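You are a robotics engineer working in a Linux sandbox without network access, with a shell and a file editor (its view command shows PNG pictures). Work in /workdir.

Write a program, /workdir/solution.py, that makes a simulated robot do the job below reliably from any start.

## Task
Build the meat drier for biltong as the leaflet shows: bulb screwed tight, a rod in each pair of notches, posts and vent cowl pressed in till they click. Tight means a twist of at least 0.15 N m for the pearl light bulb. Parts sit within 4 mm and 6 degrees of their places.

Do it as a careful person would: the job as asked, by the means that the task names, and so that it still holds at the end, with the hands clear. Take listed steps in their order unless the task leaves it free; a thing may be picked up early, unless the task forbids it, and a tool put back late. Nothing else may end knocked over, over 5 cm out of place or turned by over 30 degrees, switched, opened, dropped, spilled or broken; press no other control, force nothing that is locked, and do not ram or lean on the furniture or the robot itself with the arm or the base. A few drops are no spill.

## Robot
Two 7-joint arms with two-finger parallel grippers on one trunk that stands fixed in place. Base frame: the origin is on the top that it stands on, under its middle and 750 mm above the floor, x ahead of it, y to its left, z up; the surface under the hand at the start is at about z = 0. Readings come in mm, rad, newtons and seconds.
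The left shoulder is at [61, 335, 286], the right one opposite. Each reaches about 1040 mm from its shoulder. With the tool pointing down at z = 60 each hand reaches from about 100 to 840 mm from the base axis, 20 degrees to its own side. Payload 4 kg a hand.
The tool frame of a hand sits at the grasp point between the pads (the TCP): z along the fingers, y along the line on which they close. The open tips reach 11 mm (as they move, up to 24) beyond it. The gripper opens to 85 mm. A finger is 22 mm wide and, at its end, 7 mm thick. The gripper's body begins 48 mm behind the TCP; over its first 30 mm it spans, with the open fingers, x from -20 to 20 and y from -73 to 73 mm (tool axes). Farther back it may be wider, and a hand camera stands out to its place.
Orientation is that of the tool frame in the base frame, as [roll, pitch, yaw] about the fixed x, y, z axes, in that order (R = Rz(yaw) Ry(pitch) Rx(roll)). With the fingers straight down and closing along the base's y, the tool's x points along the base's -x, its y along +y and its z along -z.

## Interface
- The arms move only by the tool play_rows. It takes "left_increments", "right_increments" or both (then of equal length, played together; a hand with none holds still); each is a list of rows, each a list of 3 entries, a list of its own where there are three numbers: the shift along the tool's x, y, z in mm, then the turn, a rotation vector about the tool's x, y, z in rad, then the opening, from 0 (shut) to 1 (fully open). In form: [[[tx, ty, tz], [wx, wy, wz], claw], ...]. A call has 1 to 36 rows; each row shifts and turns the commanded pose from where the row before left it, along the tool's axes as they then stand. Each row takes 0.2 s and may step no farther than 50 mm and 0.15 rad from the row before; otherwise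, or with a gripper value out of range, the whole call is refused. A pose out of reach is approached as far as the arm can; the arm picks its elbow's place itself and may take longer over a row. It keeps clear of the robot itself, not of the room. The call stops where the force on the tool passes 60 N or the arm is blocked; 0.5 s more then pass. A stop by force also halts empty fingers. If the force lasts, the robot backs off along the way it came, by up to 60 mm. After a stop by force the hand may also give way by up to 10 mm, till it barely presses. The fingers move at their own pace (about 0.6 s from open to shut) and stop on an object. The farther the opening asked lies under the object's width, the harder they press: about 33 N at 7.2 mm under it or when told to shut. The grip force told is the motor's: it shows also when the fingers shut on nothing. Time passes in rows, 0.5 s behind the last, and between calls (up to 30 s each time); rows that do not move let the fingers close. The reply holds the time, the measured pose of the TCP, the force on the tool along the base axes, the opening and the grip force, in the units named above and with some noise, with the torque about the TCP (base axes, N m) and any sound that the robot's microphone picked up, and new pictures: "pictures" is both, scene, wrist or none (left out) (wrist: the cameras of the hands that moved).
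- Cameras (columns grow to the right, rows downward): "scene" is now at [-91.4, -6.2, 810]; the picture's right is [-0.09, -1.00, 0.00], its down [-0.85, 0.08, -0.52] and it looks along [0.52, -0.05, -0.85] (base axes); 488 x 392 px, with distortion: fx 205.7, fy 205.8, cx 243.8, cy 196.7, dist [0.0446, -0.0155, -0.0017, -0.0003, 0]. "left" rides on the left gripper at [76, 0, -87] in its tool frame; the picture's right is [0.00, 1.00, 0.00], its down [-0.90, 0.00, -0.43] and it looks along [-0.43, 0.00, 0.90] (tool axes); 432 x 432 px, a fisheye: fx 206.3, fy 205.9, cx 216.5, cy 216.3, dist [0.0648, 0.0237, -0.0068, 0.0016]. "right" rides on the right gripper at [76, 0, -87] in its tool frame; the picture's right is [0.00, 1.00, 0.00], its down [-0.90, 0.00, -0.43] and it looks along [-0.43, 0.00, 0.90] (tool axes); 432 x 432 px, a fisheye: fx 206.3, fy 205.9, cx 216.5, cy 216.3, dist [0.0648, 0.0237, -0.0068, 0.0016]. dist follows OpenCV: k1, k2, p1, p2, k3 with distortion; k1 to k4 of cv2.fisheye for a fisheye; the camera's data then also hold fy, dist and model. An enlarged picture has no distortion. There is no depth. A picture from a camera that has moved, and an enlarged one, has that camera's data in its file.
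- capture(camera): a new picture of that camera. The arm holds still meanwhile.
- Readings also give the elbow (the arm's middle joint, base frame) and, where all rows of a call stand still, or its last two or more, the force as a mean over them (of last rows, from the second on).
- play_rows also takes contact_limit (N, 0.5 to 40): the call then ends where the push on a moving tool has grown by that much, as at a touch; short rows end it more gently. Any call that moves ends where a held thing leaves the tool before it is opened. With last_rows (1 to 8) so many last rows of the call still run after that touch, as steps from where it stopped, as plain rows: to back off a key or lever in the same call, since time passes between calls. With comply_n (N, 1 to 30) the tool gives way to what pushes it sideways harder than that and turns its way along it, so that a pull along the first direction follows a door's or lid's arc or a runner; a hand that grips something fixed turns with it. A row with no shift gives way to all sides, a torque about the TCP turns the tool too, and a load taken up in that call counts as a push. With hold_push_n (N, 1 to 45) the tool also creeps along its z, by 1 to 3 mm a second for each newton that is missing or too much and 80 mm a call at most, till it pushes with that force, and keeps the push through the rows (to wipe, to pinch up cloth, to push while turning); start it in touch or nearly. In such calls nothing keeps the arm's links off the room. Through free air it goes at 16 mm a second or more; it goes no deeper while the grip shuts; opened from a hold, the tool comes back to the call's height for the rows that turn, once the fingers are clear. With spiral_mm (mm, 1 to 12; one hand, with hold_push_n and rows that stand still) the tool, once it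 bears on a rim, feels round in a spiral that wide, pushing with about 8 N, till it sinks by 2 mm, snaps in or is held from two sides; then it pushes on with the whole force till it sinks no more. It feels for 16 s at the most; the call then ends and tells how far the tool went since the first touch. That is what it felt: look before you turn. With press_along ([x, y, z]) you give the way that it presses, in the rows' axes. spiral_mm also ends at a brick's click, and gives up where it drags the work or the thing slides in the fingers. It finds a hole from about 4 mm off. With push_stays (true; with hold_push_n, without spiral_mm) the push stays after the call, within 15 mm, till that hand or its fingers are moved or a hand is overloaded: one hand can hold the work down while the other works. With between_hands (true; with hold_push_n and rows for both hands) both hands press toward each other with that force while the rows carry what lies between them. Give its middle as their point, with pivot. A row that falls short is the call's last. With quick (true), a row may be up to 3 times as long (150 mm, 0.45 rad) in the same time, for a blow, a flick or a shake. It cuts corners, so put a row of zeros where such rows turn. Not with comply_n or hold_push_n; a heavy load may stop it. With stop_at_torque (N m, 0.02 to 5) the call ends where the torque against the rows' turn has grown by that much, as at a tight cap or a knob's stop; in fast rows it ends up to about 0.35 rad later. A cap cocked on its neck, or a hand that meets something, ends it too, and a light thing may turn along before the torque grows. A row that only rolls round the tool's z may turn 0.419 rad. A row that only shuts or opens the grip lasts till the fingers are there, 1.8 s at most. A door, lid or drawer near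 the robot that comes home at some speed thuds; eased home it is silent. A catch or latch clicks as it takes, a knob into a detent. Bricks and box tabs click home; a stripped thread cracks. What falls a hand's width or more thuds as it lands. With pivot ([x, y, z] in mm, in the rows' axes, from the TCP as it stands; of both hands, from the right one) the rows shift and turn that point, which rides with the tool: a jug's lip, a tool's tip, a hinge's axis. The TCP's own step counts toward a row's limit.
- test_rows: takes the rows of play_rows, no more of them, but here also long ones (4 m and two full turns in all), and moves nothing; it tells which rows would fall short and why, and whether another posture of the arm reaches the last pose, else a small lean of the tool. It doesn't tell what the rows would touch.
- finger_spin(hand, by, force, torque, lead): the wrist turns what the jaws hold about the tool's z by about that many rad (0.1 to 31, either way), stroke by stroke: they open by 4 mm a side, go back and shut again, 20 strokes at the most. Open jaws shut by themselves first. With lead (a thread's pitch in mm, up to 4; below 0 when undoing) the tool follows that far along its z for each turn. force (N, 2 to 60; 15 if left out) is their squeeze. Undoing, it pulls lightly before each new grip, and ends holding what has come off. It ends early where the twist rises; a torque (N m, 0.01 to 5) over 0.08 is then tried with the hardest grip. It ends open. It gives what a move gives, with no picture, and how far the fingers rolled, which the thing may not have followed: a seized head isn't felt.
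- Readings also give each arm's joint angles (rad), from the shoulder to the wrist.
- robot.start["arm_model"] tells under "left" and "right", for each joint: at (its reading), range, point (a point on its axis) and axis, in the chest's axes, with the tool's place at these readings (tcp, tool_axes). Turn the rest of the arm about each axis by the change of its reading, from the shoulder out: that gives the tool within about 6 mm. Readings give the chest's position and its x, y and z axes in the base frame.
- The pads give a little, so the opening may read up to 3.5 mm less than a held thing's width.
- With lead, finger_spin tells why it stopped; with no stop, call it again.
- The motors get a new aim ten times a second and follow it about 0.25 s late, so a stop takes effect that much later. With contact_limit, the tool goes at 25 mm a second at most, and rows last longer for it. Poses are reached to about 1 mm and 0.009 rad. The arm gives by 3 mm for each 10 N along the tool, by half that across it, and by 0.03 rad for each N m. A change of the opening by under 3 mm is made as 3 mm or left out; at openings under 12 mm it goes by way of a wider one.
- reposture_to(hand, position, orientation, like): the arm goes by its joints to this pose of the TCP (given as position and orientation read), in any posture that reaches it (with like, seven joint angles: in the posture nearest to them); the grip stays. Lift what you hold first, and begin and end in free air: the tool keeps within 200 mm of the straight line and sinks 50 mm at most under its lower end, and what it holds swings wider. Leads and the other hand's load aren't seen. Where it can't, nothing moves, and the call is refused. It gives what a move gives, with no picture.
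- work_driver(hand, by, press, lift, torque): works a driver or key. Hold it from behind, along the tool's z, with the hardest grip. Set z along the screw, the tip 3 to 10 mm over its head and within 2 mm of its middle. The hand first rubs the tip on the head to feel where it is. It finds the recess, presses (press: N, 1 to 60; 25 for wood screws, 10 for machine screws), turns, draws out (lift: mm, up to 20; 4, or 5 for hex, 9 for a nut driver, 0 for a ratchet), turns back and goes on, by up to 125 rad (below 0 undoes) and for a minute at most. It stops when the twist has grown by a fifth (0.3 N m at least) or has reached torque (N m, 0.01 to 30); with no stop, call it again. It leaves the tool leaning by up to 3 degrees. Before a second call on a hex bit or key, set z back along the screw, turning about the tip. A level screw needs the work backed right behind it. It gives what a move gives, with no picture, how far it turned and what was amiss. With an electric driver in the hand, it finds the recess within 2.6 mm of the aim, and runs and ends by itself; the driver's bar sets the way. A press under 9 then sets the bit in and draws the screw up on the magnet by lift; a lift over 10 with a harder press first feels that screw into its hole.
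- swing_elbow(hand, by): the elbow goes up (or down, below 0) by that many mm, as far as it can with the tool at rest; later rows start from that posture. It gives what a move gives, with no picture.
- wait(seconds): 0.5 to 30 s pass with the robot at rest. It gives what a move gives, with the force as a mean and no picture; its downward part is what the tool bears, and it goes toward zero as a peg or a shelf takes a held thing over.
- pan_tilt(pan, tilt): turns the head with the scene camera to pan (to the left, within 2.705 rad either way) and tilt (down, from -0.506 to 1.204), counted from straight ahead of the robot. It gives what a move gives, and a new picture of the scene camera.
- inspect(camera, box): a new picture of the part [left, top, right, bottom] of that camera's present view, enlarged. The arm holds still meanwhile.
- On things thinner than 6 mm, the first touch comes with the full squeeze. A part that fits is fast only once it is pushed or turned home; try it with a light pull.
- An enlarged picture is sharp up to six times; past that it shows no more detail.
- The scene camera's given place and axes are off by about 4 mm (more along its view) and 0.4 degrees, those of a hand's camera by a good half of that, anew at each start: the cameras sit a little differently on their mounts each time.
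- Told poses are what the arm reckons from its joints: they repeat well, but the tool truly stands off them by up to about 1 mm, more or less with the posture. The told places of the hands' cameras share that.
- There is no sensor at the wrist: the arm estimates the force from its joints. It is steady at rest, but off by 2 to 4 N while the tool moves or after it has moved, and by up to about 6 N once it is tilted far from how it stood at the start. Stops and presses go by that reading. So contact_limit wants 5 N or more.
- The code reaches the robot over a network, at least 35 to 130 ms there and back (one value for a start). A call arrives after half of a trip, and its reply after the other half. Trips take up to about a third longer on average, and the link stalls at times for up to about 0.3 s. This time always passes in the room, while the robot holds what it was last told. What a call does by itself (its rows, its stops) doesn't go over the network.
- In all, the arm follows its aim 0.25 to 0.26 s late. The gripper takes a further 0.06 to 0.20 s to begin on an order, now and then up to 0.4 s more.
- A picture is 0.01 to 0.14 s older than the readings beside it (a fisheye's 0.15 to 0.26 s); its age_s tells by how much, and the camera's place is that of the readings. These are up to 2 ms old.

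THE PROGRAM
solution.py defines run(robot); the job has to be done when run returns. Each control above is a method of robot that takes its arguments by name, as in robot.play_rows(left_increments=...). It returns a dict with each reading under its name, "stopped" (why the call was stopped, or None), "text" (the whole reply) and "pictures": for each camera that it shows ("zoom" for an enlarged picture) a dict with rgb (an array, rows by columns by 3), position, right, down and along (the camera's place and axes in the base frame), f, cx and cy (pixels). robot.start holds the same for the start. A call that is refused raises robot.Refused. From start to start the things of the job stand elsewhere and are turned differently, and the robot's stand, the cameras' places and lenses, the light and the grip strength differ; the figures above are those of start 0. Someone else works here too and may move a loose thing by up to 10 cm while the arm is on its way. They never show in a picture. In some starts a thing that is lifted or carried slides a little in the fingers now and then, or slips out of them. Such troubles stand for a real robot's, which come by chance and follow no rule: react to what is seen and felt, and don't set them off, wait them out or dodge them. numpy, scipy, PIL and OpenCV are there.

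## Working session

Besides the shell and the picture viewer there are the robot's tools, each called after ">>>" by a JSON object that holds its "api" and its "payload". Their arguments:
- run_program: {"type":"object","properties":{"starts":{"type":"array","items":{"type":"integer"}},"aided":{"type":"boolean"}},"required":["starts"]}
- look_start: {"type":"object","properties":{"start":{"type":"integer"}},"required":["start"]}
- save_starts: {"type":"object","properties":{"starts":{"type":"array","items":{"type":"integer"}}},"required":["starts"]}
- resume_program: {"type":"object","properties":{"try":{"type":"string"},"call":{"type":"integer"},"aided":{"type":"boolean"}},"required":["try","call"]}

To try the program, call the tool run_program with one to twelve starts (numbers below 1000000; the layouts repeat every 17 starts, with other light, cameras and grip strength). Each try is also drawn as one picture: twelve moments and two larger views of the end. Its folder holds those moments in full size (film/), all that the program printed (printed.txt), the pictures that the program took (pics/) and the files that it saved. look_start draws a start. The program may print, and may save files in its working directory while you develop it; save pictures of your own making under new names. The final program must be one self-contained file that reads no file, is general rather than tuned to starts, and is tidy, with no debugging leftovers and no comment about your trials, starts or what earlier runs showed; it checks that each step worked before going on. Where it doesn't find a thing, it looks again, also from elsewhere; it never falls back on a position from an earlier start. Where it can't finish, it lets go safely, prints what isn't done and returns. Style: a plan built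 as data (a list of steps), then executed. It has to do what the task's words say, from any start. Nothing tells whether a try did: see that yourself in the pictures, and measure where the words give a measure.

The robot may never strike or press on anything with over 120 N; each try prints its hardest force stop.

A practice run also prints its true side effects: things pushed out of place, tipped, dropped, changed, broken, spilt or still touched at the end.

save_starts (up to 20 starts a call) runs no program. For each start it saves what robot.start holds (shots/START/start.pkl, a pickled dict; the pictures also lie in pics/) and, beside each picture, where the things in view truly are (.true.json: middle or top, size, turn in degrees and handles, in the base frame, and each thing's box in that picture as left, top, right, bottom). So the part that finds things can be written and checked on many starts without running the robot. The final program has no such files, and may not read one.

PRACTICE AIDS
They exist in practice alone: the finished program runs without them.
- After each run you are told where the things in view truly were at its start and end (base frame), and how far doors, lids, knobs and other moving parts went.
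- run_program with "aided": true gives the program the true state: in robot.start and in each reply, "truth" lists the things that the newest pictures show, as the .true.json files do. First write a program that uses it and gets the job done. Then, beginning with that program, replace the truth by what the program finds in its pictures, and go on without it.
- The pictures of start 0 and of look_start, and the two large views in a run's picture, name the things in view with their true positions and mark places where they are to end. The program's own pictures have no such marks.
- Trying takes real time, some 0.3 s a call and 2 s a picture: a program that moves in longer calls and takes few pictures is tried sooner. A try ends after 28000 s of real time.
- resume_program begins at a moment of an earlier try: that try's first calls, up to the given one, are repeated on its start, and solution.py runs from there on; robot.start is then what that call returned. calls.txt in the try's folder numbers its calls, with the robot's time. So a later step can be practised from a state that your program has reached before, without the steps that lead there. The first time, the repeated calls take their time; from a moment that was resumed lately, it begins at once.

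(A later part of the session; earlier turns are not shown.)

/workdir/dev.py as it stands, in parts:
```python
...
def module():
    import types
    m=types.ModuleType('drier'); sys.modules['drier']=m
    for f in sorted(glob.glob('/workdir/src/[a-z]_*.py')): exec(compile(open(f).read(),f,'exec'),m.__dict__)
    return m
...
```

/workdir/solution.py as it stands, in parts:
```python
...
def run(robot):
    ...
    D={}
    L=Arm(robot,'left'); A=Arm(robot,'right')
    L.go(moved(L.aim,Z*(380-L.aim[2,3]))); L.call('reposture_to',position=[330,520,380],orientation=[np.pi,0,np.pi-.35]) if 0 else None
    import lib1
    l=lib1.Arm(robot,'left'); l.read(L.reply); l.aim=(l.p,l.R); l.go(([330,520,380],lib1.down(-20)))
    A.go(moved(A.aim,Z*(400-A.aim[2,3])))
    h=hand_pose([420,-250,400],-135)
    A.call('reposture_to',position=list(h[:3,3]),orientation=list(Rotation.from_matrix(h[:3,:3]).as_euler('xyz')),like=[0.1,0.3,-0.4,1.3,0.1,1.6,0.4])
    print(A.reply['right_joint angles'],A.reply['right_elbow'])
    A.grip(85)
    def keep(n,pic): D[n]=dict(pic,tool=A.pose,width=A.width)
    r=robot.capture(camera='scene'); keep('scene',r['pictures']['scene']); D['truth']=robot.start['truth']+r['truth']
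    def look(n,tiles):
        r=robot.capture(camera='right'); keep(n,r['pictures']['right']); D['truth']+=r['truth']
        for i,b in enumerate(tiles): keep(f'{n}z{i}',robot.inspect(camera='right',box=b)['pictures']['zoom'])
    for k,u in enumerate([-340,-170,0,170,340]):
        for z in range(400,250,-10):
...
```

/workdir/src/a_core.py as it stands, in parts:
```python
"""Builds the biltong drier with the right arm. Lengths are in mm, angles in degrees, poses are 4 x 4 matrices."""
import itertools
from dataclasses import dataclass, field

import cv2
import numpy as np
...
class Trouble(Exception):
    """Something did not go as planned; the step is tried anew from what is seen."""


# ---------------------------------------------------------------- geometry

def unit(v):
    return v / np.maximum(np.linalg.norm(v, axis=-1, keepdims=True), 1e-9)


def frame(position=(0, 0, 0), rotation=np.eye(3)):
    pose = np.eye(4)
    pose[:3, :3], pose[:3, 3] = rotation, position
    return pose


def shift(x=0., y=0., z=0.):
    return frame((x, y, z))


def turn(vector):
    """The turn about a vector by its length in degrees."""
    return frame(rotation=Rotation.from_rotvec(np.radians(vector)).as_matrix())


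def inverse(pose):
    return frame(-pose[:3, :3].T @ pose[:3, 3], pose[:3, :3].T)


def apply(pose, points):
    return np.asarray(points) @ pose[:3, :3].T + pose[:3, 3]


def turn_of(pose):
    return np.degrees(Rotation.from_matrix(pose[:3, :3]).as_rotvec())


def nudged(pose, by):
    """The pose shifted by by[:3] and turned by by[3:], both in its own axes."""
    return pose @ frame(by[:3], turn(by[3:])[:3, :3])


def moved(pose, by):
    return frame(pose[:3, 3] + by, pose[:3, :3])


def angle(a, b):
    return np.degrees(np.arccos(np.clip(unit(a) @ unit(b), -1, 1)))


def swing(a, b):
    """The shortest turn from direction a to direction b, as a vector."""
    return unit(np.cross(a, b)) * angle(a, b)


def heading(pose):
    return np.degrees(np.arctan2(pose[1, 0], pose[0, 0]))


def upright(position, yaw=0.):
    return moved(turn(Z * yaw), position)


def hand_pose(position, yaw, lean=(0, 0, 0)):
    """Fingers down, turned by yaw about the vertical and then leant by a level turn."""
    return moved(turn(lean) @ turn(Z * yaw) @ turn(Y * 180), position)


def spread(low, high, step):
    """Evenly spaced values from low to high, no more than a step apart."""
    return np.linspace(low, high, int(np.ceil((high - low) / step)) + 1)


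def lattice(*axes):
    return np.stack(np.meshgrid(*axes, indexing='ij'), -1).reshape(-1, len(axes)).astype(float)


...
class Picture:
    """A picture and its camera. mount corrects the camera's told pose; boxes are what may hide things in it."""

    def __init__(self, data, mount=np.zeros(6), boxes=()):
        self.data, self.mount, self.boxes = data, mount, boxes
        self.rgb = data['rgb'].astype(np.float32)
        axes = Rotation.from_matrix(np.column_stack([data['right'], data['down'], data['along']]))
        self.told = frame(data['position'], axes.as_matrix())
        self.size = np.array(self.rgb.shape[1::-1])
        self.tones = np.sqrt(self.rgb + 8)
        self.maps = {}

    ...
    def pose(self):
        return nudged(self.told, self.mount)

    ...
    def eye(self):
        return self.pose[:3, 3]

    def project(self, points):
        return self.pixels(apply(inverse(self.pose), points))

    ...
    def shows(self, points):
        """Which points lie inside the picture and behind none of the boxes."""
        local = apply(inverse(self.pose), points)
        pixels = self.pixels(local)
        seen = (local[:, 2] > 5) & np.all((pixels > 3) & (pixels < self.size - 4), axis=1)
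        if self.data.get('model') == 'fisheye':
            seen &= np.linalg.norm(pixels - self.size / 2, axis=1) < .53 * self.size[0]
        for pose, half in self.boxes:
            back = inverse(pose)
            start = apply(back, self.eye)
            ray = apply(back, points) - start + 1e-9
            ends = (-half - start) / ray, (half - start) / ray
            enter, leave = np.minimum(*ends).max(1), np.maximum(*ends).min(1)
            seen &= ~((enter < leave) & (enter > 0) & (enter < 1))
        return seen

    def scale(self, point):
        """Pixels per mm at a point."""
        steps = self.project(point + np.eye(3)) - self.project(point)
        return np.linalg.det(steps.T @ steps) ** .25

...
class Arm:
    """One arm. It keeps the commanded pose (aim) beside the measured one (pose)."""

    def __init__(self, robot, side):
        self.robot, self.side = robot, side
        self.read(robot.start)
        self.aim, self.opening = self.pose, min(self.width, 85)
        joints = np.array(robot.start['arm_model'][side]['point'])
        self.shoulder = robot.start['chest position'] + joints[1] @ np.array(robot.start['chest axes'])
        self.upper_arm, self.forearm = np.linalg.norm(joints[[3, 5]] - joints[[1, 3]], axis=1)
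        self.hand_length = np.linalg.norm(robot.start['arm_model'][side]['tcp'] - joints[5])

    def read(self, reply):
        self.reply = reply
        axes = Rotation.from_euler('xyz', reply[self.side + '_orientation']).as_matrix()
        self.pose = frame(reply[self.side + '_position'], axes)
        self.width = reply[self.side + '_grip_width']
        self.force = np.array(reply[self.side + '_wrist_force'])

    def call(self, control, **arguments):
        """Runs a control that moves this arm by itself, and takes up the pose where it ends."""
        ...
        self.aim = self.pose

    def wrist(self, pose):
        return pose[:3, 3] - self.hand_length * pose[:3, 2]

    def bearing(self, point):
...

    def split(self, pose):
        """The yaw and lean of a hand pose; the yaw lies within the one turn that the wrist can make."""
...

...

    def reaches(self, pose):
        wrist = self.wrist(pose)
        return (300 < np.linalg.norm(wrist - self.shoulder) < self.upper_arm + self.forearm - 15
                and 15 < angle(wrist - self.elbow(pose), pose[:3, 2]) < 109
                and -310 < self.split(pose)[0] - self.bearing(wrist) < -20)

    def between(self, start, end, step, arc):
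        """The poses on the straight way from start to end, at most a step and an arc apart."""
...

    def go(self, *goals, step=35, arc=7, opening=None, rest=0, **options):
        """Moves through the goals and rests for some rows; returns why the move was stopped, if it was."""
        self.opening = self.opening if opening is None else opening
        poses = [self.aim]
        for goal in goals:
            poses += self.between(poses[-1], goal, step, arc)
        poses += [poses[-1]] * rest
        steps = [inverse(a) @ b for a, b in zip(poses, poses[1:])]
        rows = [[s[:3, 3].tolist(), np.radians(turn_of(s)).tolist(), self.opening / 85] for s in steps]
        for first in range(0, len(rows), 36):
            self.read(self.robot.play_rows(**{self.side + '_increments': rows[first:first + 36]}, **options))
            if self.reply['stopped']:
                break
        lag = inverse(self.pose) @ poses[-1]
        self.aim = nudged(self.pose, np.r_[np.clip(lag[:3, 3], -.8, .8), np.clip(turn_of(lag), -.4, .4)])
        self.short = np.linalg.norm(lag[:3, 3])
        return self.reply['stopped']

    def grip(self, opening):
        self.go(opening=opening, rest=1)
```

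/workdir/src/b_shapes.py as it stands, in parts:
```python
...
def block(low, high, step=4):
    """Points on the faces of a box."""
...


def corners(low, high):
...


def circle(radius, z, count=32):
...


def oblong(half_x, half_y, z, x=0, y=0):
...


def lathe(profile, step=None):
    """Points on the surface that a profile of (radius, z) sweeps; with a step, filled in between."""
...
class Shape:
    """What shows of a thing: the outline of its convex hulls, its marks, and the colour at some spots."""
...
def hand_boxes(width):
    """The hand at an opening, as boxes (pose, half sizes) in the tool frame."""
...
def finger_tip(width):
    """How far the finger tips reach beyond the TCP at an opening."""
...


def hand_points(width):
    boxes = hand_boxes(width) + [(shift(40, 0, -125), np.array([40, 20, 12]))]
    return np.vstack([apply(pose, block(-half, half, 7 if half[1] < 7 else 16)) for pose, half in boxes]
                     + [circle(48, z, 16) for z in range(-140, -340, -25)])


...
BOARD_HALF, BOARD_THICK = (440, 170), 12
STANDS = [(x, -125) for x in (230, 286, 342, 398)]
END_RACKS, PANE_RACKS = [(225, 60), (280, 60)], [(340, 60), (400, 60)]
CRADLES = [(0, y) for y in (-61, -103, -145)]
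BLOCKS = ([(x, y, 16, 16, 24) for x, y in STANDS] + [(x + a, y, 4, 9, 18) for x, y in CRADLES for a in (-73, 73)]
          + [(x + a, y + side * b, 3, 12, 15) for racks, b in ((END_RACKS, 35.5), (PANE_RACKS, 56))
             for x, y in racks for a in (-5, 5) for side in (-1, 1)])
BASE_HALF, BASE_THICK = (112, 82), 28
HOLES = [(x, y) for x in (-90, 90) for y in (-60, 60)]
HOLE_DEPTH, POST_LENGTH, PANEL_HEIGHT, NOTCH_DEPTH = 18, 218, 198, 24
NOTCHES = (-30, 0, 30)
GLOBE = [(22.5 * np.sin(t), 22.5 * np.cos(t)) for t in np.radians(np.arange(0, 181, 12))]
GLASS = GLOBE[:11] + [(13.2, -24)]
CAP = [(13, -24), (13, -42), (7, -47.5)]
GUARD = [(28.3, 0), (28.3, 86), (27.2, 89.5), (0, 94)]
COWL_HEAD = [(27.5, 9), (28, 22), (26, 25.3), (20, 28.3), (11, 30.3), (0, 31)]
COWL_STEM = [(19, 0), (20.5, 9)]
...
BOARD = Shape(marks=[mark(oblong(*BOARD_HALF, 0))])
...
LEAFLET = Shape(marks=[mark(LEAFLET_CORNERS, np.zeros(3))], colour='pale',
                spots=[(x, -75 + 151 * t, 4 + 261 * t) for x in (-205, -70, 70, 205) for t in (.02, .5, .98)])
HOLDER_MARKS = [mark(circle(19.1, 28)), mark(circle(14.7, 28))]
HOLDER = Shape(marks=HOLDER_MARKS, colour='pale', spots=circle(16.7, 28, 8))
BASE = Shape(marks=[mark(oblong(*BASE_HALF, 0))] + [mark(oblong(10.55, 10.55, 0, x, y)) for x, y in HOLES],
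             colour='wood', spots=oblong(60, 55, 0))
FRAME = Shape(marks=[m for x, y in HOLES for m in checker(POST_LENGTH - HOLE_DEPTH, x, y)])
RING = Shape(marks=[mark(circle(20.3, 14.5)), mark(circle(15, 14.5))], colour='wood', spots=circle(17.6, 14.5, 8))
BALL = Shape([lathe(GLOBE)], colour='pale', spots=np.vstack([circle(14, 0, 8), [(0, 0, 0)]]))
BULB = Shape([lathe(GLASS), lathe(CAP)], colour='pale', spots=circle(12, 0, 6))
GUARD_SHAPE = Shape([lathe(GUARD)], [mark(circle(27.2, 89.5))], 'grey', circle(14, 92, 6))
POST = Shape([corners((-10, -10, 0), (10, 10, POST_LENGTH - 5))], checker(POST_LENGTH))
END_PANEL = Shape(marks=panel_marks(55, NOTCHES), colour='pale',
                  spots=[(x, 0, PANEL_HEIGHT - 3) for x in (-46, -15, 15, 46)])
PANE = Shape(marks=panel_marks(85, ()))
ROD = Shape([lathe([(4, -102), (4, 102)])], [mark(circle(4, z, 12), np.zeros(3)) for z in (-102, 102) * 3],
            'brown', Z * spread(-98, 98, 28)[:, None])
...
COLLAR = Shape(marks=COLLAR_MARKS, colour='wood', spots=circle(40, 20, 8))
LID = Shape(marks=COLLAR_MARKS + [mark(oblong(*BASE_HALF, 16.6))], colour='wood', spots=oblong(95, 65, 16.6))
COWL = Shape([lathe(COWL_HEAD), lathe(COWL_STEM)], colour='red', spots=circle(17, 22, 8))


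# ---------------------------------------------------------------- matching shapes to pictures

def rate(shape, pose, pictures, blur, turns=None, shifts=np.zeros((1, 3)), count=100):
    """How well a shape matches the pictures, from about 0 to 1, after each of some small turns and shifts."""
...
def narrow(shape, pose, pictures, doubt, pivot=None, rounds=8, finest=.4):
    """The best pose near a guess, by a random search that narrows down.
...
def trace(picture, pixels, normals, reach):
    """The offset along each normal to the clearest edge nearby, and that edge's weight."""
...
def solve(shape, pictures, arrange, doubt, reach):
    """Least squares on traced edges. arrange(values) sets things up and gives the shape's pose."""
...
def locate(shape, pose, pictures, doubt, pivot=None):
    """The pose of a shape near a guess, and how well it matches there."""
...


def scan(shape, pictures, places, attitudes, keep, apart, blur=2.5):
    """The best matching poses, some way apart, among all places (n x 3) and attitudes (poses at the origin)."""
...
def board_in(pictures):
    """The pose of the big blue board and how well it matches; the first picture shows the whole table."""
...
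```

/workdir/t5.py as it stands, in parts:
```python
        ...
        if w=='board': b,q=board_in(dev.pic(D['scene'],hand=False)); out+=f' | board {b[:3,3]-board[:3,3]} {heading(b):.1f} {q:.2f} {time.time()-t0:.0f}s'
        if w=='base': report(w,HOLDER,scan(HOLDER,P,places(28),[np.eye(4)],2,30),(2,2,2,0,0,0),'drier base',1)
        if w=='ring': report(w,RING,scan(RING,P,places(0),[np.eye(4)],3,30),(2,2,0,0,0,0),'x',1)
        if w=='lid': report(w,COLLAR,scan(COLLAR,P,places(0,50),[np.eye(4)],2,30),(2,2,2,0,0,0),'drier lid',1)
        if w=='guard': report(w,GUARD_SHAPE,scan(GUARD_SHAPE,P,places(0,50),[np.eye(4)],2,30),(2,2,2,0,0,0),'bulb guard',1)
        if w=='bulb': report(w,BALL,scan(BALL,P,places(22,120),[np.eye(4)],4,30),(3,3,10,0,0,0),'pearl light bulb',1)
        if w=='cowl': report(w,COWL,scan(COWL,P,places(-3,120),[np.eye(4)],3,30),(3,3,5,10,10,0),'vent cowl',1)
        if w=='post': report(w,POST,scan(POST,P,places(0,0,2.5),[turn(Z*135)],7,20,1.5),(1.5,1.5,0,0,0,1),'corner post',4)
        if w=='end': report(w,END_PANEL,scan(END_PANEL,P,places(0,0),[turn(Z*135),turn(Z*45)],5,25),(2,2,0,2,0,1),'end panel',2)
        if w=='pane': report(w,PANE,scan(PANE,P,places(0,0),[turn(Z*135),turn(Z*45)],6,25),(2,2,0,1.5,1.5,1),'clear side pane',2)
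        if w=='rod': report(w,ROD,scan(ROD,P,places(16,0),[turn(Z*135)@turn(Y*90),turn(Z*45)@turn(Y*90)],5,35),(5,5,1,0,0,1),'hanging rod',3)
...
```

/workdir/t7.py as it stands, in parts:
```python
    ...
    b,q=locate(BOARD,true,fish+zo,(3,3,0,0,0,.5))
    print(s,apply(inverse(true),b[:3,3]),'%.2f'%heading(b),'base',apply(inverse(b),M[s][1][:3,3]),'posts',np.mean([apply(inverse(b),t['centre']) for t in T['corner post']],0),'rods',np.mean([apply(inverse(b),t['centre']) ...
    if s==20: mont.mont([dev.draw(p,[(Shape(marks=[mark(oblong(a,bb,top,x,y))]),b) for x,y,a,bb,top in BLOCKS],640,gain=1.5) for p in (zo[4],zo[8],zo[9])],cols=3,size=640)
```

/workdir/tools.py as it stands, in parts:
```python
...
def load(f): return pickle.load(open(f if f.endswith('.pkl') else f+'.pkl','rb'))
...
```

```bash
cd /workdir; cat > src/c_kinds.py <<'E'
# ---------------------------------------------------------------- the things on the table

@dataclass(eq=False)
class Kind:
    """What is known of a kind of thing, in its own frame."""
    name: str
    shape: Shape
    body: np.ndarray            # points all over it
    sure: float                 # the quality of match from which it counts as seen
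    solid: tuple = None         # the corners of a box inside it that hides what is behind
    token: Shape = None         # a bit of it that looks the same however it is turned on the table
    rests: list = field(default_factory=lambda: [np.eye(4)])    # its poses when it rests on a level top
    alike: list = field(default_factory=lambda: [np.eye(4)])    # the turns that leave it the same
    grasps: list = ()           # tool poses that hold it; the first is the one to press or screw it with
    width: float = 0            # its width between the fingers
    gap: float = 0              # how far the fingers open round it

    @property
    def round(self):
        return len(self.alike) > 4


@dataclass(eq=False)
class Thing:
    kind: Kind
    pose: np.ndarray
    seat: np.ndarray = None     # its pose in the base's frame once it is built in

    @property
    def middle(self):
        return apply(self.pose, self.kind.shape.middle)


def grasp(centre, back, pitch=0., roll=0.):
    """The tool's pose with the pads round a centre that lies some way ahead of the TCP."""
    return shift(*centre) @ turn(Z * roll) @ turn(Y * (180 + pitch)) @ shift(0, 0, -back)


def both_ways(step, most):
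    return [side * value for value in np.arange(step, most + 1, step) for side in (1, -1)]


def turns(count):
    return [turn(Z * 360 * k / count) for k in range(count)]


def tipped(degrees, height):
    return shift(0, 0, height) @ turn(Y * degrees)


def slab(half_x, half_y, low, high, x=0, y=0):
    return block((x - half_x, y - half_y, low), (x + half_x, y + half_y, high), 3)


def revolved(profile):
    """Points all over the surface that a profile sweeps."""
    points = lathe(profile, 2.5)
    return np.vstack([points, apply(turn(Z * 4.5), points)])


def panel_kind(name, shape, half, sure, solid):
    return Kind(name, shape, slab(half, 1.5, 0, PANEL_HEIGHT), sure, solid, alike=turns(2), width=3, gap=18,
                rests=[turn(X * lean) for lean in (0, 7, 14, 22)],
                grasps=[grasp((0, 0, PANEL_HEIGHT - depth), 0) for depth in (33, 20, 5)])


BOARD_KIND = Kind('board', BOARD, np.vstack([slab(*BOARD_HALF, 0, 0)] + [slab(a, b, top, top, x, y)
                                                                         for x, y, a, b, top in BLOCKS]), .3)
LEAFLET_KIND = Kind('leaflet', LEAFLET, np.vstack([lattice(spread(-210, 210, 3), [y], [z]) for y, z in zip(
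    np.r_[spread(-75, 76, 2.5), spread(76, 120, 2.5)], np.r_[spread(4, 265, 261 / 61), [265] * 19])]), .55)
RING_KIND = Kind('ring', RING, revolved([(20.3, 0), (20.3, 14.5), (15, 14.5)]), .6, token=RING, alike=turns(24))
BASE_KIND = Kind('base', BASE, np.vstack([slab(*BASE_HALF, 0, 0), revolved([(24, 0), (24, 10), (19, 28), (0, 28)])]),
                 .45, ((-110, -80, -28), (110, 80, -1)), HOLDER, [shift(0, 0, BASE_THICK)], turns(2))
BULB_KIND = Kind('bulb', BULB, revolved(GLASS + CAP), .5, token=BALL, alike=turns(24), width=45, gap=60,
                 rests=[tipped(77, 22.5), tipped(0, 47.5), tipped(95, 22.5)],
                 grasps=[grasp((0, 0, 0), 2)] + [grasp((0, 0, 0), 7, pitch) for pitch in both_ways(7.5, 105)])
GUARD_KIND = Kind('guard', GUARD_SHAPE, revolved(GUARD), .45, ((-20, -20, 0), (20, 20, 90)), alike=turns(24),
                  width=56.6, gap=76, rests=[tipped(0, 0), tipped(90, 28.3)],
                  grasps=[grasp((0, 0, 78), 0)] + [grasp((0, 0, 70), 4, pitch) for pitch in both_ways(15, 90)])
POST_KIND = Kind('post', POST, slab(10, 10, 0, POST_LENGTH), .3, ((-9, -9, 0), (9, 9, 212)), alike=turns(4),
                 width=20, gap=40, rests=[tipped(0, 0), tipped(90, 10)],
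                 grasps=[grasp((0, 0, POST_LENGTH - 42), 0)]
                 + [grasp((0, 0, POST_LENGTH - 45), 18, pitch) for pitch in both_ways(15, 90)])
END_KIND = panel_kind('end panel', END_PANEL, 55, .3, ((-55, -1, 0), (55, 1, 174)))
PANE_KIND = panel_kind('pane', PANE, 85, .15, None)
ROD_KIND = Kind('rod', ROD, revolved([(4, -102), (4, 102)])[::3], .35, width=8, gap=18, rests=[tipped(90, 4)],
                alike=[a @ b for a in turns(24) for b in (np.eye(4), turn(X * 180))],
                grasps=[grasp((0, 0, along), back, 90) for along in (0, 35, -35) for back in (13, 21.5)])
LID_KIND = Kind('lid', LID, np.vstack([slab(*BASE_HALF, 0, 16.6), revolved([(27, 17), (27, 33), (0, 33)])]), .45,
                ((-110, -80, 1), (110, 80, 15)), COLLAR, alike=turns(2), width=54, gap=74,
                grasps=[grasp((0, 0, 25), 13.5, pitch, roll) for pitch in (0, 10, -10) for roll in range(0, 180, 30)])
COWL_KIND = Kind('cowl', COWL, revolved(COWL_STEM + COWL_HEAD), .5, alike=turns(24), width=56, gap=76,
                 rests=[tipped(0, 0), tipped(25, 3)],
                 grasps=[grasp((0, 0, 15.5), 13)] + [grasp((0, 0, 15.5), 12, pitch) for pitch in both_ways(10, 60)])


def levelled(kind, pose):
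    """The pose of a round thing that is tipped, rolled about its axis so that its y lies level."""
    if not kind.round or abs(pose[2, 2]) > .995:
        return pose
    y = unit(np.cross(Z, pose[:3, 2]))
    return frame(pose[:3, 3], np.column_stack([np.cross(y, pose[:3, 2]), y, pose[:3, 2]]))


def nearest_alike(kind, pose, other):
    """The pose that is the same as pose for this kind and the least turned from other."""
    return max((pose @ same for same in kind.alike), key=lambda p: np.trace(p[:3, :3].T @ other[:3, :3]))


def offset(kind, pose, goal):
    """How far a thing's middle is off a goal, as a vector, and by how much its axis is tipped."""
    goal = nearest_alike(kind, goal, pose)
    return apply(pose, kind.shape.middle) - apply(goal, kind.shape.middle), angle(pose[:3, 2], goal[:3, 2])
E
cat > src/d_relief.py <<'E'
# ---------------------------------------------------------------- room to move

MAST = np.vstack([revolved([(0, z), (50, z)]) + X * -z / 9 for z in range(60, 800, 100)])


class Relief:
    """The height of everything on the table, on a grid, with things widened by each of some margins."""
    CELL, CORNER, SIZE = 2, np.array([-700, -1400]), np.array([1100, 1300])
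    MARGINS = {2: np.inf, 5: 3, 9: 1, 15: .3}       # with what it costs to come that near

    def __init__(self, things):
        points = np.vstack([MAST] + [apply(thing.pose, thing.kind.body) for thing in things])
        points = points[np.argsort(points[:, 2])]
        height = np.zeros(self.SIZE, np.float32)
        height[tuple(self.cells(points).T)] = points[:, 2]
        height = cv2.morphologyEx(height, cv2.MORPH_CLOSE, np.ones((3, 3)))
        self.grown = {margin: cv2.dilate(height, cv2.getStructuringElement(cv2.MORPH_ELLIPSE, (margin | 1,) * 2))
                      for margin in self.MARGINS}

    def cells(self, points):
        return np.clip(np.rint((points[..., :2] - self.CORNER) / self.CELL).astype(int), 0, self.SIZE - 1)

    def height(self, points, margin=2):
        return self.grown[margin][tuple(self.cells(points).T)]

    def gap(self, points, margin):
        """How far the points stay above everything."""
        return (points[:, 2] - self.height(points, margin)).min()

    def crowding(self, points):
        cells = tuple(self.cells(points).T)
        return next((cost for margin, cost in self.MARGINS.items()
                     if (points[:, 2] - self.grown[margin][cells]).min() < 1.2), 0)

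    def floor(self, cloud, first, count, margin):
        """How low the origin of a cloud of points can go, on a grid of four cells that begins at a point."""
        cloud = cloud[np.argsort(cloud[:, 2])]
        steps, lowest = np.unique(np.rint(cloud[:, :2] / (2 * self.CELL)).astype(int), axis=0, return_index=True)
        floor = np.full(count, -np.inf, np.float32)
        for (i, j), z in zip(2 * steps + self.cells(first), cloud[lowest, 2].tolist()):
            np.maximum(floor, self.grown[margin][i:i + 4 * count[0]:4, j:j + 4 * count[1]:4] - z, out=floor)
        return floor


def route(arm, relief, board, cloud, goal, margin, clearance, lowest=-np.inf):
    """The legs of a free way for a cloud of points in the tool frame, from where the arm is to a goal.

    The way keeps low and over the board, and the hand turns at one place on it. A leg ends after each climb."""
    step, ends = 4 * relief.CELL, (arm.aim, goal)
    start = arm.aim[:3, 3]
    low = np.floor((np.minimum(start, goal[:3, 3]) - 180 - start)[:2] / step)
    count = (np.ceil((np.maximum(start, goal[:3, 3]) + 180 - start)[:2] / step) - low + 1).astype(int)
    places = lattice(*(start[k] + step * (low[k] + np.arange(count[k])) for k in (0, 1)), [0])
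    attitudes = [p[:3, :3] for p in [arm.aim] + arm.between(arm.aim, goal, np.inf, 6)]
    clouds = cloud @ attitudes[0].T, cloud @ attitudes[-1].T, np.vstack([cloud @ a.T for a in attitudes])
    levels = np.maximum([relief.floor(c, places[0], count, margin) + clearance for c in clouds], lowest)

    outside = np.maximum(abs(apply(inverse(board), places)[:, :2]) - BOARD_HALF + 50, 0).max(1).reshape(count)
    prices = []
    for level, end in zip(levels, ends):
        wrists = places + Z * level.reshape(-1, 1) + arm.wrist(end) - end[:3, 3]
        prices.append(1 + outside / 25 + (level - level.min()) / 25 + 200 * ~arm.spans(wrists).reshape(count)
                      + np.minimum(ndimage.maximum_filter(level, 5) - level, 60) / 30)
    prices, heights = np.ravel(prices), levels[:2].ravel()
    nodes = np.arange(prices.size).reshape(2, *count)
    pairs = [(nodes[:, 1:], nodes[:, :-1], step), (nodes[..., 1:], nodes[..., :-1], step),
             (nodes[:, 1:, 1:], nodes[:, :-1, :-1], step * 2 ** .5),
             (nodes[:, 1:, :-1], nodes[:, :-1, 1:], step * 2 ** .5), (nodes[0], nodes[1], 10)]
    weights = [(prices[a] + prices[b]) / 2 * (length + abs(heights[a] - heights[b]) / 2) for a, b, length in pairs]
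    weights[-1] += 8 * (levels[2] - levels[:2].max(0))
    links = tuple(np.concatenate([pair[k].ravel() for pair in pairs]) for k in (0, 1))
    graph = sparse.csr_matrix((np.concatenate([w.ravel() for w in weights]), links), (prices.size,) * 2)
    first, last = (nodes[k][tuple((np.rint((end[:2, 3] - start[:2]) / step) - low).astype(int))]
                   for k, end in enumerate(ends))
    onward = dijkstra(graph, directed=False, indices=last, return_predecessors=True)[1]
    path = [first]
    while path[-1] != last:
        path.append(onward[path[-1]])
    layers, spots = np.divmod(path, len(places))
    heights = heights[path]
    turning = np.flatnonzero(np.diff(layers))
    heights[turning] = heights[turning + 1] = levels[2].ravel()[spots[turning]]
    heights = np.maximum(heights[:-1], heights[1:])

    legs, begin, z = [[]], 0, start[2]
    while begin < len(heights):
        end = begin + 1
        while end < len(heights) and layers[end + 1] == layers[end] == layers[begin] \
                and np.ptp(heights[begin:end + 1]) < 10:
            end += 1
        level = heights[begin:end].max()
        line = places[spots[begin:end + 1], None, :2].astype(np.float32)
        line = np.vstack([line[0], cv2.approxPolyDP(line, 4, False)[1:-1, 0], line[-1]])
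        legs[-1].append(frame((*line[0], level), ends[layers[begin]][:3, :3]))
        if level > z + 10:
            legs.append([])
        legs[-1] += [frame((*xy, level), ends[layers[end]][:3, :3]) for xy in line[1:]]
        begin, z = end, level
    legs[-1] += [frame((*goal[:2, 3], max(z, goal[2, 3])), goal[:3, :3]), goal]
    return legs
E
python3 - <<'E'
s=open('/workdir/src/a_core.py').read()
s=s.replace('''    def reaches(self, pose):
        wrist = self.wrist(pose)
        return (300 < np.linalg.norm(wrist - self.shoulder) < self.upper_arm + self.forearm - 15
                and 15 <''','''    def spans(self, wrists):
        distance = np.linalg.norm(wrists - self.shoulder, axis=-1)
        return (distance > 300) & (distance < self.upper_arm + self.forearm - 15)

    def reaches(self, pose):
        wrist = self.wrist(pose)
        return (self.spans(wrist) and 15 <''')
s=s.replace('''        self.aim, self.opening = self.pose, min(self.width, 85)
''','''        self.aim, self.opening, self.short = self.pose, min(self.width, 85), 0
''')
s=s.replace('''        self.robot, self.side = robot, side
''','''        self.robot, self.side, self.said = robot, side, ''
''')
s=s.replace('''        self.reply = reply
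''','''        self.reply, self.said = reply, self.said + reply['text']
''')
s=s.replace('''        self.force = np.array(reply[self.side + '_wrist_force'])
''','')
s=s.replace('''    def wrist(self, pose):''','''    def reposture(self, pose, joints):
        self.call('reposture_to', position=pose[:3, 3].tolist(), like=list(joints),
                  orientation=Rotation.from_matrix(pose[:3, :3]).as_euler('xyz').tolist())

    def wrist(self, pose):''')
s=s.replace('''
    def grip(self, opening):
        self.go(opening=opening, rest=1)
''','')
s=s.replace('''"""One arm. It keeps the commanded pose (aim) beside the measured one (pose)."""''','''"""One arm. It keeps the commanded pose (aim) beside the measured one (pose), and what the replies said."""''')
s=s.replace("import itertools\n","import itertools\n").replace("from dataclasses import dataclass, field\n","from dataclasses import dataclass, field\nfrom functools import cache\n")
open('/workdir/src/a_core.py','w').write(s)
s=open('/workdir/src/b_shapes.py').read()
s=s.replace("def hand_points(width):\n","@cache\ndef hand_points(width):\n")
s=s.replace("HOLDER = Shape(marks=HOLDER_MARKS, colour='pale', spots=circle(16.7, 28, 8))","HOLDER = Shape(marks=HOLDER_MARKS, colour='pale', spots=circle(16.7, 28, 8))")
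open('/workdir/src/b_shapes.py','w').write(s)
E
tail -25 src/a_core.py | head -8; python3 -c "
import dev; m=dev.module()
print(len(m.hand_points(40)), [(k.name,len(k.body)) for k in m.__dict__.values() if isinstance(k,m.Kind)])"
```

```text
    def between(self, start, end, step, arc):
        """The poses on the straight way from start to end, at most a step and an arc apart."""
        (yaw0, lean0), (yaw1, lean1) = self.split(start), self.split(end)
        way = end[:3, 3] - start[:3, 3]
        count = max(np.linalg.norm(way) / step, (abs(yaw1 - yaw0) + np.linalg.norm(lean1 - lean0)) / arc, 1)
        return [hand_pose(start[:3, 3] + way * t, yaw0 + (yaw1 - yaw0) * t, lean0 + (lean1 - lean0) * t)
                for t in spread(0, 1, 1 / count)[1:]]

1368 [('board', 35101), ('leaflet', 11421), ('ring', 880), ('base', 6096), ('bulb', 4240), ('guard', 4160), ('post', 2144), ('end panel', 5092), ('pane', 7772), ('rod', 2214), ('lid', 11412), ('cowl', 2720)]
```

```bash
cd /workdir; python3 - <<'E'
s=open('src/a_core.py').read()
old=s[s.index("        for pose, half in self.boxes:"):s.index("    def scale(self, point):")]
s=s.replace(old,'''        if self.boxes:
            poses, halves = (np.array(column) for column in zip(*self.boxes))
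            start = (self.eye - poses[:, None, :3, 3]) @ poses[:, :3, :3]
            rays = (points - self.eye) @ poses[:, :3, :3] + 1e-9
            ends = (-halves[:, None] - start) / rays, (halves[:, None] - start) / rays
            enter, leave = np.minimum(*ends).max(2), np.maximum(*ends).min(2)
            seen &= ~((enter < leave) & (enter > 0) & (enter < 1)).any(0)
        return seen

''')
s=s.replace('''    def __init__(self, data, mount=np.zeros(6), boxes=()):
        self.data, self.mount, self.boxes = data, mount, boxes
''','''    def __init__(self, data, mount=np.zeros(6), arm_boxes=()):
        self.data, self.mount = data, mount
        self.arm_boxes = self.boxes = list(arm_boxes)
''')
open('src/a_core.py','w').write(s)
s=open('src/d_relief.py').read()
s=s.replace("def __init__(self, things):","def __init__(self, things, least=0):").replace("height = np.zeros(self.SIZE, np.float32)\n        height[tuple(self.cells(points).T)] = points[:, 2]","height = np.zeros(self.SIZE, np.float32)\n        height[tuple(self.cells(points).T)] = points[:, 2]").replace("cv2.morphologyEx(height,","cv2.morphologyEx(np.maximum(height, least),")
s=s.replace('''def route(arm, relief, board, cloud, goal, margin, clearance, lowest=-np.inf):
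    """The legs of a free way for a cloud of points in the tool frame, from where the arm is to a goal.

    The way keeps low and over the board, and the hand turns at one place on it. A leg ends after each climb."""
    step, ends = 4 * relief.CELL, (arm.aim, goal)
    start = arm.aim[:3, 3]
''','''def route(arm, relief, board, cloud, goal, loaded):
    """The legs of a free way for a cloud of points in the tool frame, from where the arm is to a goal.

    A load is kept low and over the board. The hand turns at one place on the way. A leg ends after each climb."""
    step, ends, start = 4 * relief.CELL, (arm.aim, goal), arm.aim[:3, 3]
    margin, clearance, lowest = (9, 12, -np.inf) if loaded else (15, 15, min(start[2], goal[2, 3]))
''')
s=s.replace('''    heights = np.maximum(heights[:-1], heights[1:])
''','''    heights = np.maximum(heights[:-1], heights[1:])
    if not loaded:
        heights = np.minimum(np.maximum.accumulate(np.maximum(heights, start[2])),
                             np.maximum.accumulate(np.maximum(heights, goal[2, 3])[::-1])[::-1])
''')
open('src/d_relief.py','w').write(s)
E
cat > src/e_mover.py <<'E'
# ---------------------------------------------------------------- moving among the things

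class Mover:
    """Moves the right hand, and what it holds, among the things that are known."""

    def __init__(self, robot):
        self.robot, self.arm = robot, Arm(robot, 'right')
        self.things, self.board, self.base = [], None, None
        self.unseen = 275           # the height up to which things may stand that have not been found yet
        self.held, self.grip, self.grip_width = None, None, 0

    def get_ready(self):
        """Puts the left arm out of the way and the right one high, elbow up, beside the scene camera's view."""
        left = Arm(self.robot, 'left')
        for arm in (left, self.arm):
            arm.go(moved(arm.aim, Z * (390 - arm.aim[2, 3])))
        left.reposture(hand_pose((330, 520, 390), -20), left.reply['left_joint angles'])
        self.arm.reposture(hand_pose((420, -250, 400), -135), (.1, .3, -.4, 1.3, .1, 1.6, .4))

    def relief(self, without=None):
        return Relief([thing for thing in self.things if thing not in (without, self.held)], self.unseen)

    def move(self, *goals, **options):
        """Moves through the goals; returns whether a touch ended the move."""
        stopped = self.arm.go(*goals, **options)
        if self.held:
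            self.held.pose = self.arm.pose @ self.grip
            if self.arm.width < self.grip_width - 1.5 or 'left the tool' in str(stopped):
                lost, self.held = self.held, None
                raise Trouble(f'the {lost.kind.name} slipped out of the fingers')
        if stopped and not {'contact_limit', 'hold_push_n'} & set(options):
            raise Trouble(f'the arm was stopped: {stopped}')
        return bool(stopped)

    def travel(self, goal):
        """Takes the empty hand to a pose."""
        relief, cloud = self.relief(), hand_points(round(self.arm.opening))
        way = [goal]
        if any(relief.gap(apply(pose, cloud), 15) < 12 for pose in self.arm.between(self.arm.aim, goal, 12, 5)):
            way = sum(route(self.arm, relief, self.board.pose, cloud, goal, False), [])
        self.move(*way, step=40, arc=8, rest=1)

    def room(self, relief, pose, opening):
        """What it costs to have the hand at a pose: infinite where it can't be."""
        if pose[2, 2] > -.25 or not self.arm.reaches(pose):
            return np.inf
        wrist, elbow = self.arm.wrist(pose), self.arm.elbow(pose)
        forearm = (wrist + spread(0, .8, .1)[:, None, None] * (elbow - wrist) + circle(40, -50, 8)).reshape(-1, 3)
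        return relief.crowding(np.vstack([apply(pose, hand_points(round(opening))), forearm]))
E
cat > src/f_seeker.py <<'E'
# ---------------------------------------------------------------- looking for the things

class Seeker(Mover):
    """Takes pictures and finds the things in them."""

    def __init__(self, robot):
        super().__init__(robot)
        self.lenses = {camera: Picture(robot.start['pictures'][camera], np.zeros(6)) for camera in ('scene', 'right')}
        self.hand_camera = inverse(self.arm.pose) @ self.lenses['right'].told

    def take(self, points=None, camera='right'):
        """A new picture, enlarged to the part that holds the points."""
        arm, lens = self.arm, self.lenses[camera]
        self.lenses['right'].told = arm.pose @ self.hand_camera
        pixels = np.array([(0, 0), lens.size]) if points is None else lens.project(points)
        low, high = np.clip([pixels.min(0) - 5, pixels.max(0) + 5], 0, lens.size)
        half = max(*(high - low), 64) / 2
        if half < 150:
            middle = np.clip((low + high) / 2, half, lens.size - half)
            box = np.rint(np.r_[middle - half, middle + half]).astype(int).tolist()
            data = self.robot.inspect(camera=camera, box=box)['pictures']['zoom']
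        else:
            data = self.robot.capture(camera=camera)['pictures'][camera]
        boxes = [(arm.pose @ pose, size) for pose, size in hand_boxes(np.clip(arm.width, 0, 85))]
        joints = arm.pose[:3, 3] - 140 * arm.pose[:3, 2], arm.wrist(arm.pose), arm.reply['right_elbow'], arm.shoulder
        for a, b in zip(joints, joints[1:]):
            boxes.append((moved(turn(swing(Z, b - a + 1e-6)), (a + b) / 2), np.array([45, 45, np.linalg.norm(b - a) / 2])))
        return Picture(data, lens.mount, boxes)

    def shade(self, pictures, thing):
        """Tells the pictures which other things may hide a thing."""
        solids = [(other.pose, np.array(other.kind.solid)) for other in self.things
                  if other.kind.solid and other is not thing]
        for picture in pictures:
            picture.boxes = picture.arm_boxes + [(pose @ shift(*ends.mean(0)), (ends[1] - ends[0]) / 2)
                                                 for pose, ends in solids]

    def fit(self, thing, pictures, doubt, pose=None, pivot=None, shape=None):
        self.shade(pictures, thing)
        return locate(shape or thing.kind.shape, thing.pose if pose is None else pose, pictures, doubt, pivot)

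    def view(self, target, distance, side=(0, 0, 0), yaw=None, thing=None):
        """Takes the hand's camera to where it sees a point from above, and from as far to one side as can be."""
        relief, arm, options = self.relief(), self.arm, []
        hiding = self.relief(without=thing)
        yaw = arm.split(arm.aim)[0] if yaw is None else yaw
        inward = unit((arm.shoulder - target) * (1, 1, 0))
        for bend, far in itertools.product((0, .25, .5, .9, -.4), (1, .8, 1.25, 1.6)):
            way = unit(Z + side + inward * bend)
            line = target + way * spread(.2, 1, .02)[:, None] * distance * far
            cost = 4 * abs(bend) + 4 * abs(np.log(far)) + 3 * (hiding.gap(line, 5) < 0)
            for turned, share in itertools.product(range(-180, 180, 30), (0, .5, 1)):
                lean = swing(Z, way) * share
                pose = hand_pose((0, 0, 0), yaw + turned, lean)
                x, y, z = -way @ pose[:3, :3]
                askew = np.hypot(np.degrees(np.arctan2(x, z)) / 10, np.degrees(np.arctan2(y, z)) / 25)
                pose = moved(pose, line[-1] - apply(pose, self.hand_camera[:3, 3]))
                if askew < 2.2:
                    options.append((cost + askew ** 2 / 2 + np.linalg.norm(lean) / 30
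                                    + abs(arm.split(pose)[0] - yaw) / 90, pose))
        for _, pose in sorted(options, key=lambda option: option[0]):
            if self.room(relief, pose, arm.opening) == 0 and relief.gap(apply(pose, hand_points(round(arm.opening))), 15) > 20:
                return self.travel(pose)
        raise Trouble('there is no place to look from')

    def views(self, target, radius, count, thing=None, first=90):
        """Pictures of what lies round a point, from some sides."""
        pictures = []
        for azimuth in self.arm.bearing(target) + first + np.arange(count) * 360 / count:
            self.view(target, max(250, 110 + 2 * radius), .36 * turn(Z * azimuth)[:3, 0], thing=thing)
            eye = apply(self.arm.pose, self.hand_camera[:3, 3])
            pictures.append(self.take(apply(moved(turn(swing(Z, eye - target)), target), circle(radius, 0))))
        return pictures

    def survey(self, yaw):
        """Wide and enlarged pictures from along the whole board."""
        wide, enlarged = [], []
        for x in spread(-340, 340, 170):
            self.view(apply(self.board.pose, X * x), 470, yaw=yaw)
            wide.append(self.take())
            enlarged += [self.take(apply(self.board.pose, oblong(135, 130, 0, x * 1.08, y))) for y in (-100, 120)]
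        return wide, enlarged

    def calibrate(self, pictures):
        """Works out how the hand's camera really sits on its mount, from views of the base."""
        mount, pose = self.lenses['right'].mount, self.fit(self.base, pictures, (3, 3, 2, 0, 0, 1))[0]
        given = mount.copy()

        def arrange(values):
            mount[:] = given + values[6:]
            return nudged(pose, values[:6])

        self.base.pose = solve(BASE_AND_HOLDER, pictures, arrange, (3, 3, 3, .1, .1, 1, 2, 2, 2, .3, .3, .3), 4)

    def sight_in(self, picture, shape, pose, doubt):
        """Corrects the scene camera's pose so that it shows a shape where the hand's camera has found it."""
        self.shade([picture], self.base)
        seen, match = locate(shape, pose, [picture], np.array([4, 4, 6, .4, .4, .4]) * doubt, picture.pose)
        if match > .3:
            change = inverse(picture.told) @ pose @ inverse(seen) @ picture.pose
            picture.mount[:] = np.r_[change[:3, 3], turn_of(change)]

    def candidates(self, thing, pictures, middle, half):
        """Poses that a thing may have in an oblong round a pose, for one way of resting after another."""
        kind = thing.kind
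        step = max(3, (kind.token or kind.shape).radius / 22)
        places = apply(middle, lattice(*(spread(-h, h, step) for h in half), [0]))
        places[:, 2] = Relief([t for t in (self.board, self.base) if t and t is not thing]).height(places)
        yaws = turns(round(np.clip(kind.shape.radius / 2.2, 16, 48)))
        for rest in kind.rests:
            self.shade(pictures, thing)
            attitudes = [rest] if kind.round and rest[2, 2] > .99 else [yaw @ rest for yaw in yaws]
            if not kind.token:
                yield scan(kind.shape, pictures, places, attitudes, 5, 30, max(2.5, step * .6))
                continue
            spots = scan(kind.token, pictures, places, [frame(rest[:3, 3])], 3, 30)
            spots = [narrow(kind.token, spot, pictures, (3, 3, 4, 0, 0, 0))[:3, 3] for spot in spots]
            yield [max((frame(spot, (yaw @ other)[:3, :3]) for yaw in yaws for other in kind.rests),
                       key=lambda pose: rate(kind.shape, pose, pictures, 2, count=60)[0]) for spot in spots]

    def detect(self, thing, pictures, middle, half):
        """Finds a thing in pictures of an oblong round a pose; returns whether it is there."""
        kind, best = thing.kind, (None, thing.kind.sure)
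        tilt = 0 if not kind.grasps else min(10, 300 / kind.shape.radius)
        for guesses in self.candidates(thing, pictures, middle, half):
            for guess in guesses:
                pose, match = self.fit(thing, pictures, (4, 4, 3, tilt, tilt, 4), guess)
                if match > best[1] and not self.taken(thing, pose):
                    best = pose, match
            if best[1] > kind.sure + .15:
                break
        if best[0] is not None:
            thing.pose = levelled(kind, best[0])
        return best[0] is not None

    def taken(self, thing, pose):
        """Whether another thing is known to be where a thing would be at a pose."""
        middle = apply(pose, thing.kind.shape.middle)
        return any(np.linalg.norm(other.middle - middle) < 12 for other in self.things if other is not thing)

    def confirm(self, thing):
        """Looks at a thing from two sides and refines its pose; returns whether it is there."""
        shape = thing.kind.shape
        self.pictures = self.views(thing.middle, shape.radius + 20, 2, thing)
        tilt = min(6, 200 / shape.radius)
        pose, match = self.fit(thing, self.pictures, (3, 3, 3, tilt, tilt, tilt))
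        if match < thing.kind.sure or self.taken(thing, pose):
            return False
        thing.pose = levelled(thing.kind, pose)
        return True

    def seek(self, thing):
        """Finds a thing that is not where it was, first nearby and then all over the board and round it."""
        near = thing.middle * (1, 1, 0) + Z * 50
        for radius, count in ((140, 3), (260, 4)):
            pictures = self.views(near, min(radius + thing.kind.shape.radius / 2, 220), count, thing, 30)
            if self.detect(thing, pictures, frame(near), (radius, radius)) and self.confirm(thing):
                return
        for yaw in (90, 180):
            wide, enlarged = self.survey(heading(self.board.pose) + yaw)
            if self.detect(thing, wide + enlarged, self.board.pose, np.add(BOARD_HALF, 170)) and self.confirm(thing):
                return
        raise Lost(f'the {thing.kind.name} is nowhere to be seen')

    def find_board(self):
        for yaw, y in ((-135, -250), (-45, -400), (-180, 0)):
            self.move(hand_pose((420, y, 400), yaw), rest=1)
            pose, match = board_in([self.take(camera='scene'), self.take()])
            if match > BOARD_KIND.sure:
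                self.board = Thing(BOARD_KIND, pose)
                return self.things.append(self.board)
        raise Lost('the board is nowhere to be seen')

    def find(self, kind, pictures, beyond):
        """Adds a thing that lies on the board or up to some way beyond it."""
        thing = Thing(kind, self.board.pose)
        if not self.detect(thing, pictures, self.board.pose, np.add(BOARD_HALF, beyond)):
            for yaw in (90, 180):
                pictures = sum(self.survey(heading(self.board.pose) + yaw), [])
                if self.detect(thing, pictures, self.board.pose, np.add(BOARD_HALF, beyond + 100)):
                    break
            else:
                raise Lost(f'the {kind.name} is nowhere to be seen')
        self.things.append(thing)
        return thing

    def find_all(self):
        """Finds the board and everything on and round it, and calibrates the cameras."""
        self.find_board()
        wide, enlarged = self.survey(min(heading(self.board.pose) + a for a in (-360, -180) if heading(self.board.pose) + a > -260))
        self.board.pose = self.fit(self.board, wide, (8, 8, 0, 0, 0, 1))[0]
        self.base = self.find(BASE_KIND, wide + enlarged, 0)
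        views = enlarged[:]
        for side, yaw in ((.45 * X, -90), (-.45 * X, -240), (.45 * Y, -170), (-.45 * Y, -20)):
            self.view(self.base.middle, 420, side, yaw + self.arm.bearing(self.base.middle) - 30)
            views.append(self.take(apply(self.base.pose, oblong(*np.add(BASE_HALF, 10), 0))))
        self.calibrate(views)
        self.board.pose = self.fit(self.board, wide + enlarged, (3, 3, 0, 0, 0, .5))[0]
        self.find(LEAFLET_KIND, wide, (160, 250))
        for kind, beyond in ((LID_KIND, 60), (GUARD_KIND, 60), (COWL_KIND, 130), (BULB_KIND, 130), (RING_KIND, 0)):
            self.find(kind, wide + enlarged, beyond)
        stocks = []
        for board in (self.board.pose, self.board.pose @ turn(Z * 180)):
            parts = [Thing(kind, board @ pose) for kind, pose in STOCK]
            found = [self.fit(part, enlarged, (2, 2, 1, 1, 1, 1)) for part in parts]
            stocks.append((sum(match for _, match in found), board, parts, found))
        _, self.board.pose, parts, found = max(stocks, key=lambda stock: stock[0])
        for part, (pose, match) in zip(parts, found):
            part.pose = levelled(part.kind, pose) if match > part.kind.sure else part.pose
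        self.things += parts
        self.unseen = 0
        for side, yaw in ((.3 * X, -60), (-.3 * X, -240)):
            self.view(self.base.middle, 200, side, yaw + self.arm.bearing(self.base.middle))
            views.append(self.take(apply(self.base.pose, oblong(*np.add(BASE_HALF, 10), 0))))
        self.calibrate(views)
E
cat > src/g_builder.py <<'E'
# ---------------------------------------------------------------- handling the parts

@dataclass
class Step:
    """One part to build in. Poses are in the base's frame."""
    words: str
    kind: Kind
    seat: np.ndarray            # where the part ends
    entry: float                # how far above its seat it is lined up
    guide: Shape                # what it is lined up by
    fasten: str = None          # the Builder's method that makes it fast
    rise: float = 0             # how far above its seat it may rest until then
    outside: np.ndarray = None  # for a panel, the side of the frame on which it is raised


class Builder(Seeker):
    """Picks the parts up and builds them in."""

    def way_in(self, kind, hold):
        """How far back from a grasp the finger tips are clear of the part."""
        body = apply(inverse(hold), kind.body)
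        return finger_tip(kind.gap) + 12 - body[abs(body[:, 0]) < 25, 2].min()

    def grasp_costs(self, part, pose, holds, relief, lift=0):
        """What it costs to hold a part at a pose, for each of some grasps and each turn that leaves it the same."""
        kind = part.kind
        costs, yaws = np.full((2, len(holds), len(kind.alike)), np.inf)
        for row, hold in enumerate(holds):
            back = shift(0, 0, -self.way_in(kind, hold))
            for column, same in enumerate(kind.alike):
                tool = pose @ same @ hold
                cost = 0
                for hand, opening in ((tool, kind.gap), (tool, kind.width), (tool @ back, kind.gap),
                                      (moved(tool, Z * lift), kind.width)):
                    cost = cost if cost == np.inf else max(cost, self.room(relief, hand, opening))
                if cost < np.inf:
                    yaws[row, column], lean = self.arm.split(tool)
                    costs[row, column] = cost + lean @ lean / 1600 + 4 * abs(tool[2, 1])
        return costs + np.minimum(np.arange(len(holds)), 1)[:, None] * .5, np.where(costs < np.inf, yaws, 0)

    def choose(self, taking, setting):
        """The cheapest grasp with the turns at which the part is taken and set, given the costs of both."""
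        (first, first_yaws), (last, last_yaws) = taking, setting
        now = self.arm.split(self.arm.aim)[0]
        total = ((first + abs(first_yaws - now) / 900)[:, :, None] + last[:, None]
                 + abs(first_yaws[:, :, None] - last_yaws[:, None]) / 200)
        return total.min(), *np.unravel_index(total.argmin(), total.shape)

    def pick(self, part, hold):
        kind = part.kind
        back = shift(0, 0, -self.way_in(kind, hold))
        self.travel(part.pose @ hold @ back)
        self.move(opening=kind.gap, rest=2)
        tilt = min(3, 60 / kind.shape.radius)
        pose, match = self.fit(part, [self.take(self.in_view(part))], (2, 2, .7, tilt, tilt, 0 if kind.round and
                                                                       part.pose[2, 2] > .9 else tilt))
        if match < kind.sure * .7:
            raise Trouble(f'the {kind.name} is no longer where it was')
        part.pose, tool = pose, pose @ hold
        self.place_tool(tool @ back, Z * -back[2, 3])
        if self.move(self.arm.aim @ inverse(back), step=6, contact_limit=10):
            self.move(self.arm.aim @ back)
            raise Trouble(f'the fingers met something on their way to the {kind.name}')
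        self.move(opening=max(kind.width - 8, 0), rest=1)
        if abs(self.arm.width - kind.width) > min(3.5, kind.width / 2):
            self.move(opening=kind.gap, rest=1)
            self.move(self.arm.aim @ back)
            raise Trouble(f'the fingers did not close on the {kind.name}')
        off = inverse(self.arm.pose) @ tool
        self.held, self.grip_width = part, self.arm.width
        self.grip = moved(turn(Y * turn_of(off)[1]), off[:3, 3] * (1, 0, 1)) @ inverse(hold)
        part.pose = self.arm.pose @ self.grip

    def in_view(self, part, margin=8):
        """The corners of a box round a part."""
        return apply(part.pose, corners(part.kind.body.min(0) - margin, part.kind.body.max(0) + margin))

    def place_tool(self, goal, point):
        """Goes to a pose, and makes up for the arm's coarse steps so that a point in the tool frame is right."""
        self.move(goal, step=20, rest=1)
        for _ in range(3):
            miss = apply(goal, point) - apply(self.arm.pose, point)
            if abs(miss[:2]).max() < .55:
                break
            self.move(moved(self.arm.aim, miss * (1, 1, 0)), rest=1)

    def check_grip(self, pictures=()):
        """Looks at the held part and takes up how it now sits in the fingers; returns whether it has slid."""
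        part, tool = self.held, self.arm.pose
        box = self.in_view(part)
        pictures = [*pictures, self.take(box), self.take(box, 'scene')]
        pivot, roll = tool @ shift(0, 0, 8), 2 if part.kind is BULB_KIND else .3
        pose, match = self.fit(part, pictures, (1.5, .4, 1.5, roll, max(roll, 1), roll), pivot=pivot)
        tilt = min(20, 700 / part.kind.shape.radius)
        for drop in (8, 28):
            other, better = self.fit(part, pictures, (3, .4, 9, roll, tilt, roll), moved(part.pose, -Z * drop), pivot)
            if better > match + .05:
                pose, match = other, better
        if match < part.kind.sure / 2:
            return False
        slid = np.linalg.norm(apply(pose, part.kind.body) - apply(part.pose, part.kind.body), axis=1).max() > 4
        part.pose, self.grip = pose, inverse(tool) @ pose
        return slid

    def carry(self, goal):
        """Takes the held part to a pose, keeping it low."""
        part, relief = self.held, self.relief()
        for _ in range(8):
            cloud = np.vstack([hand_points(round(part.kind.width)), apply(self.grip, part.kind.body[::3])])
            legs = route(self.arm, relief, self.board.pose, cloud, goal @ inverse(self.grip), True)
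            for leg in legs:
                self.move(*leg, step=25, rest=1)
                if leg is legs[-1]:
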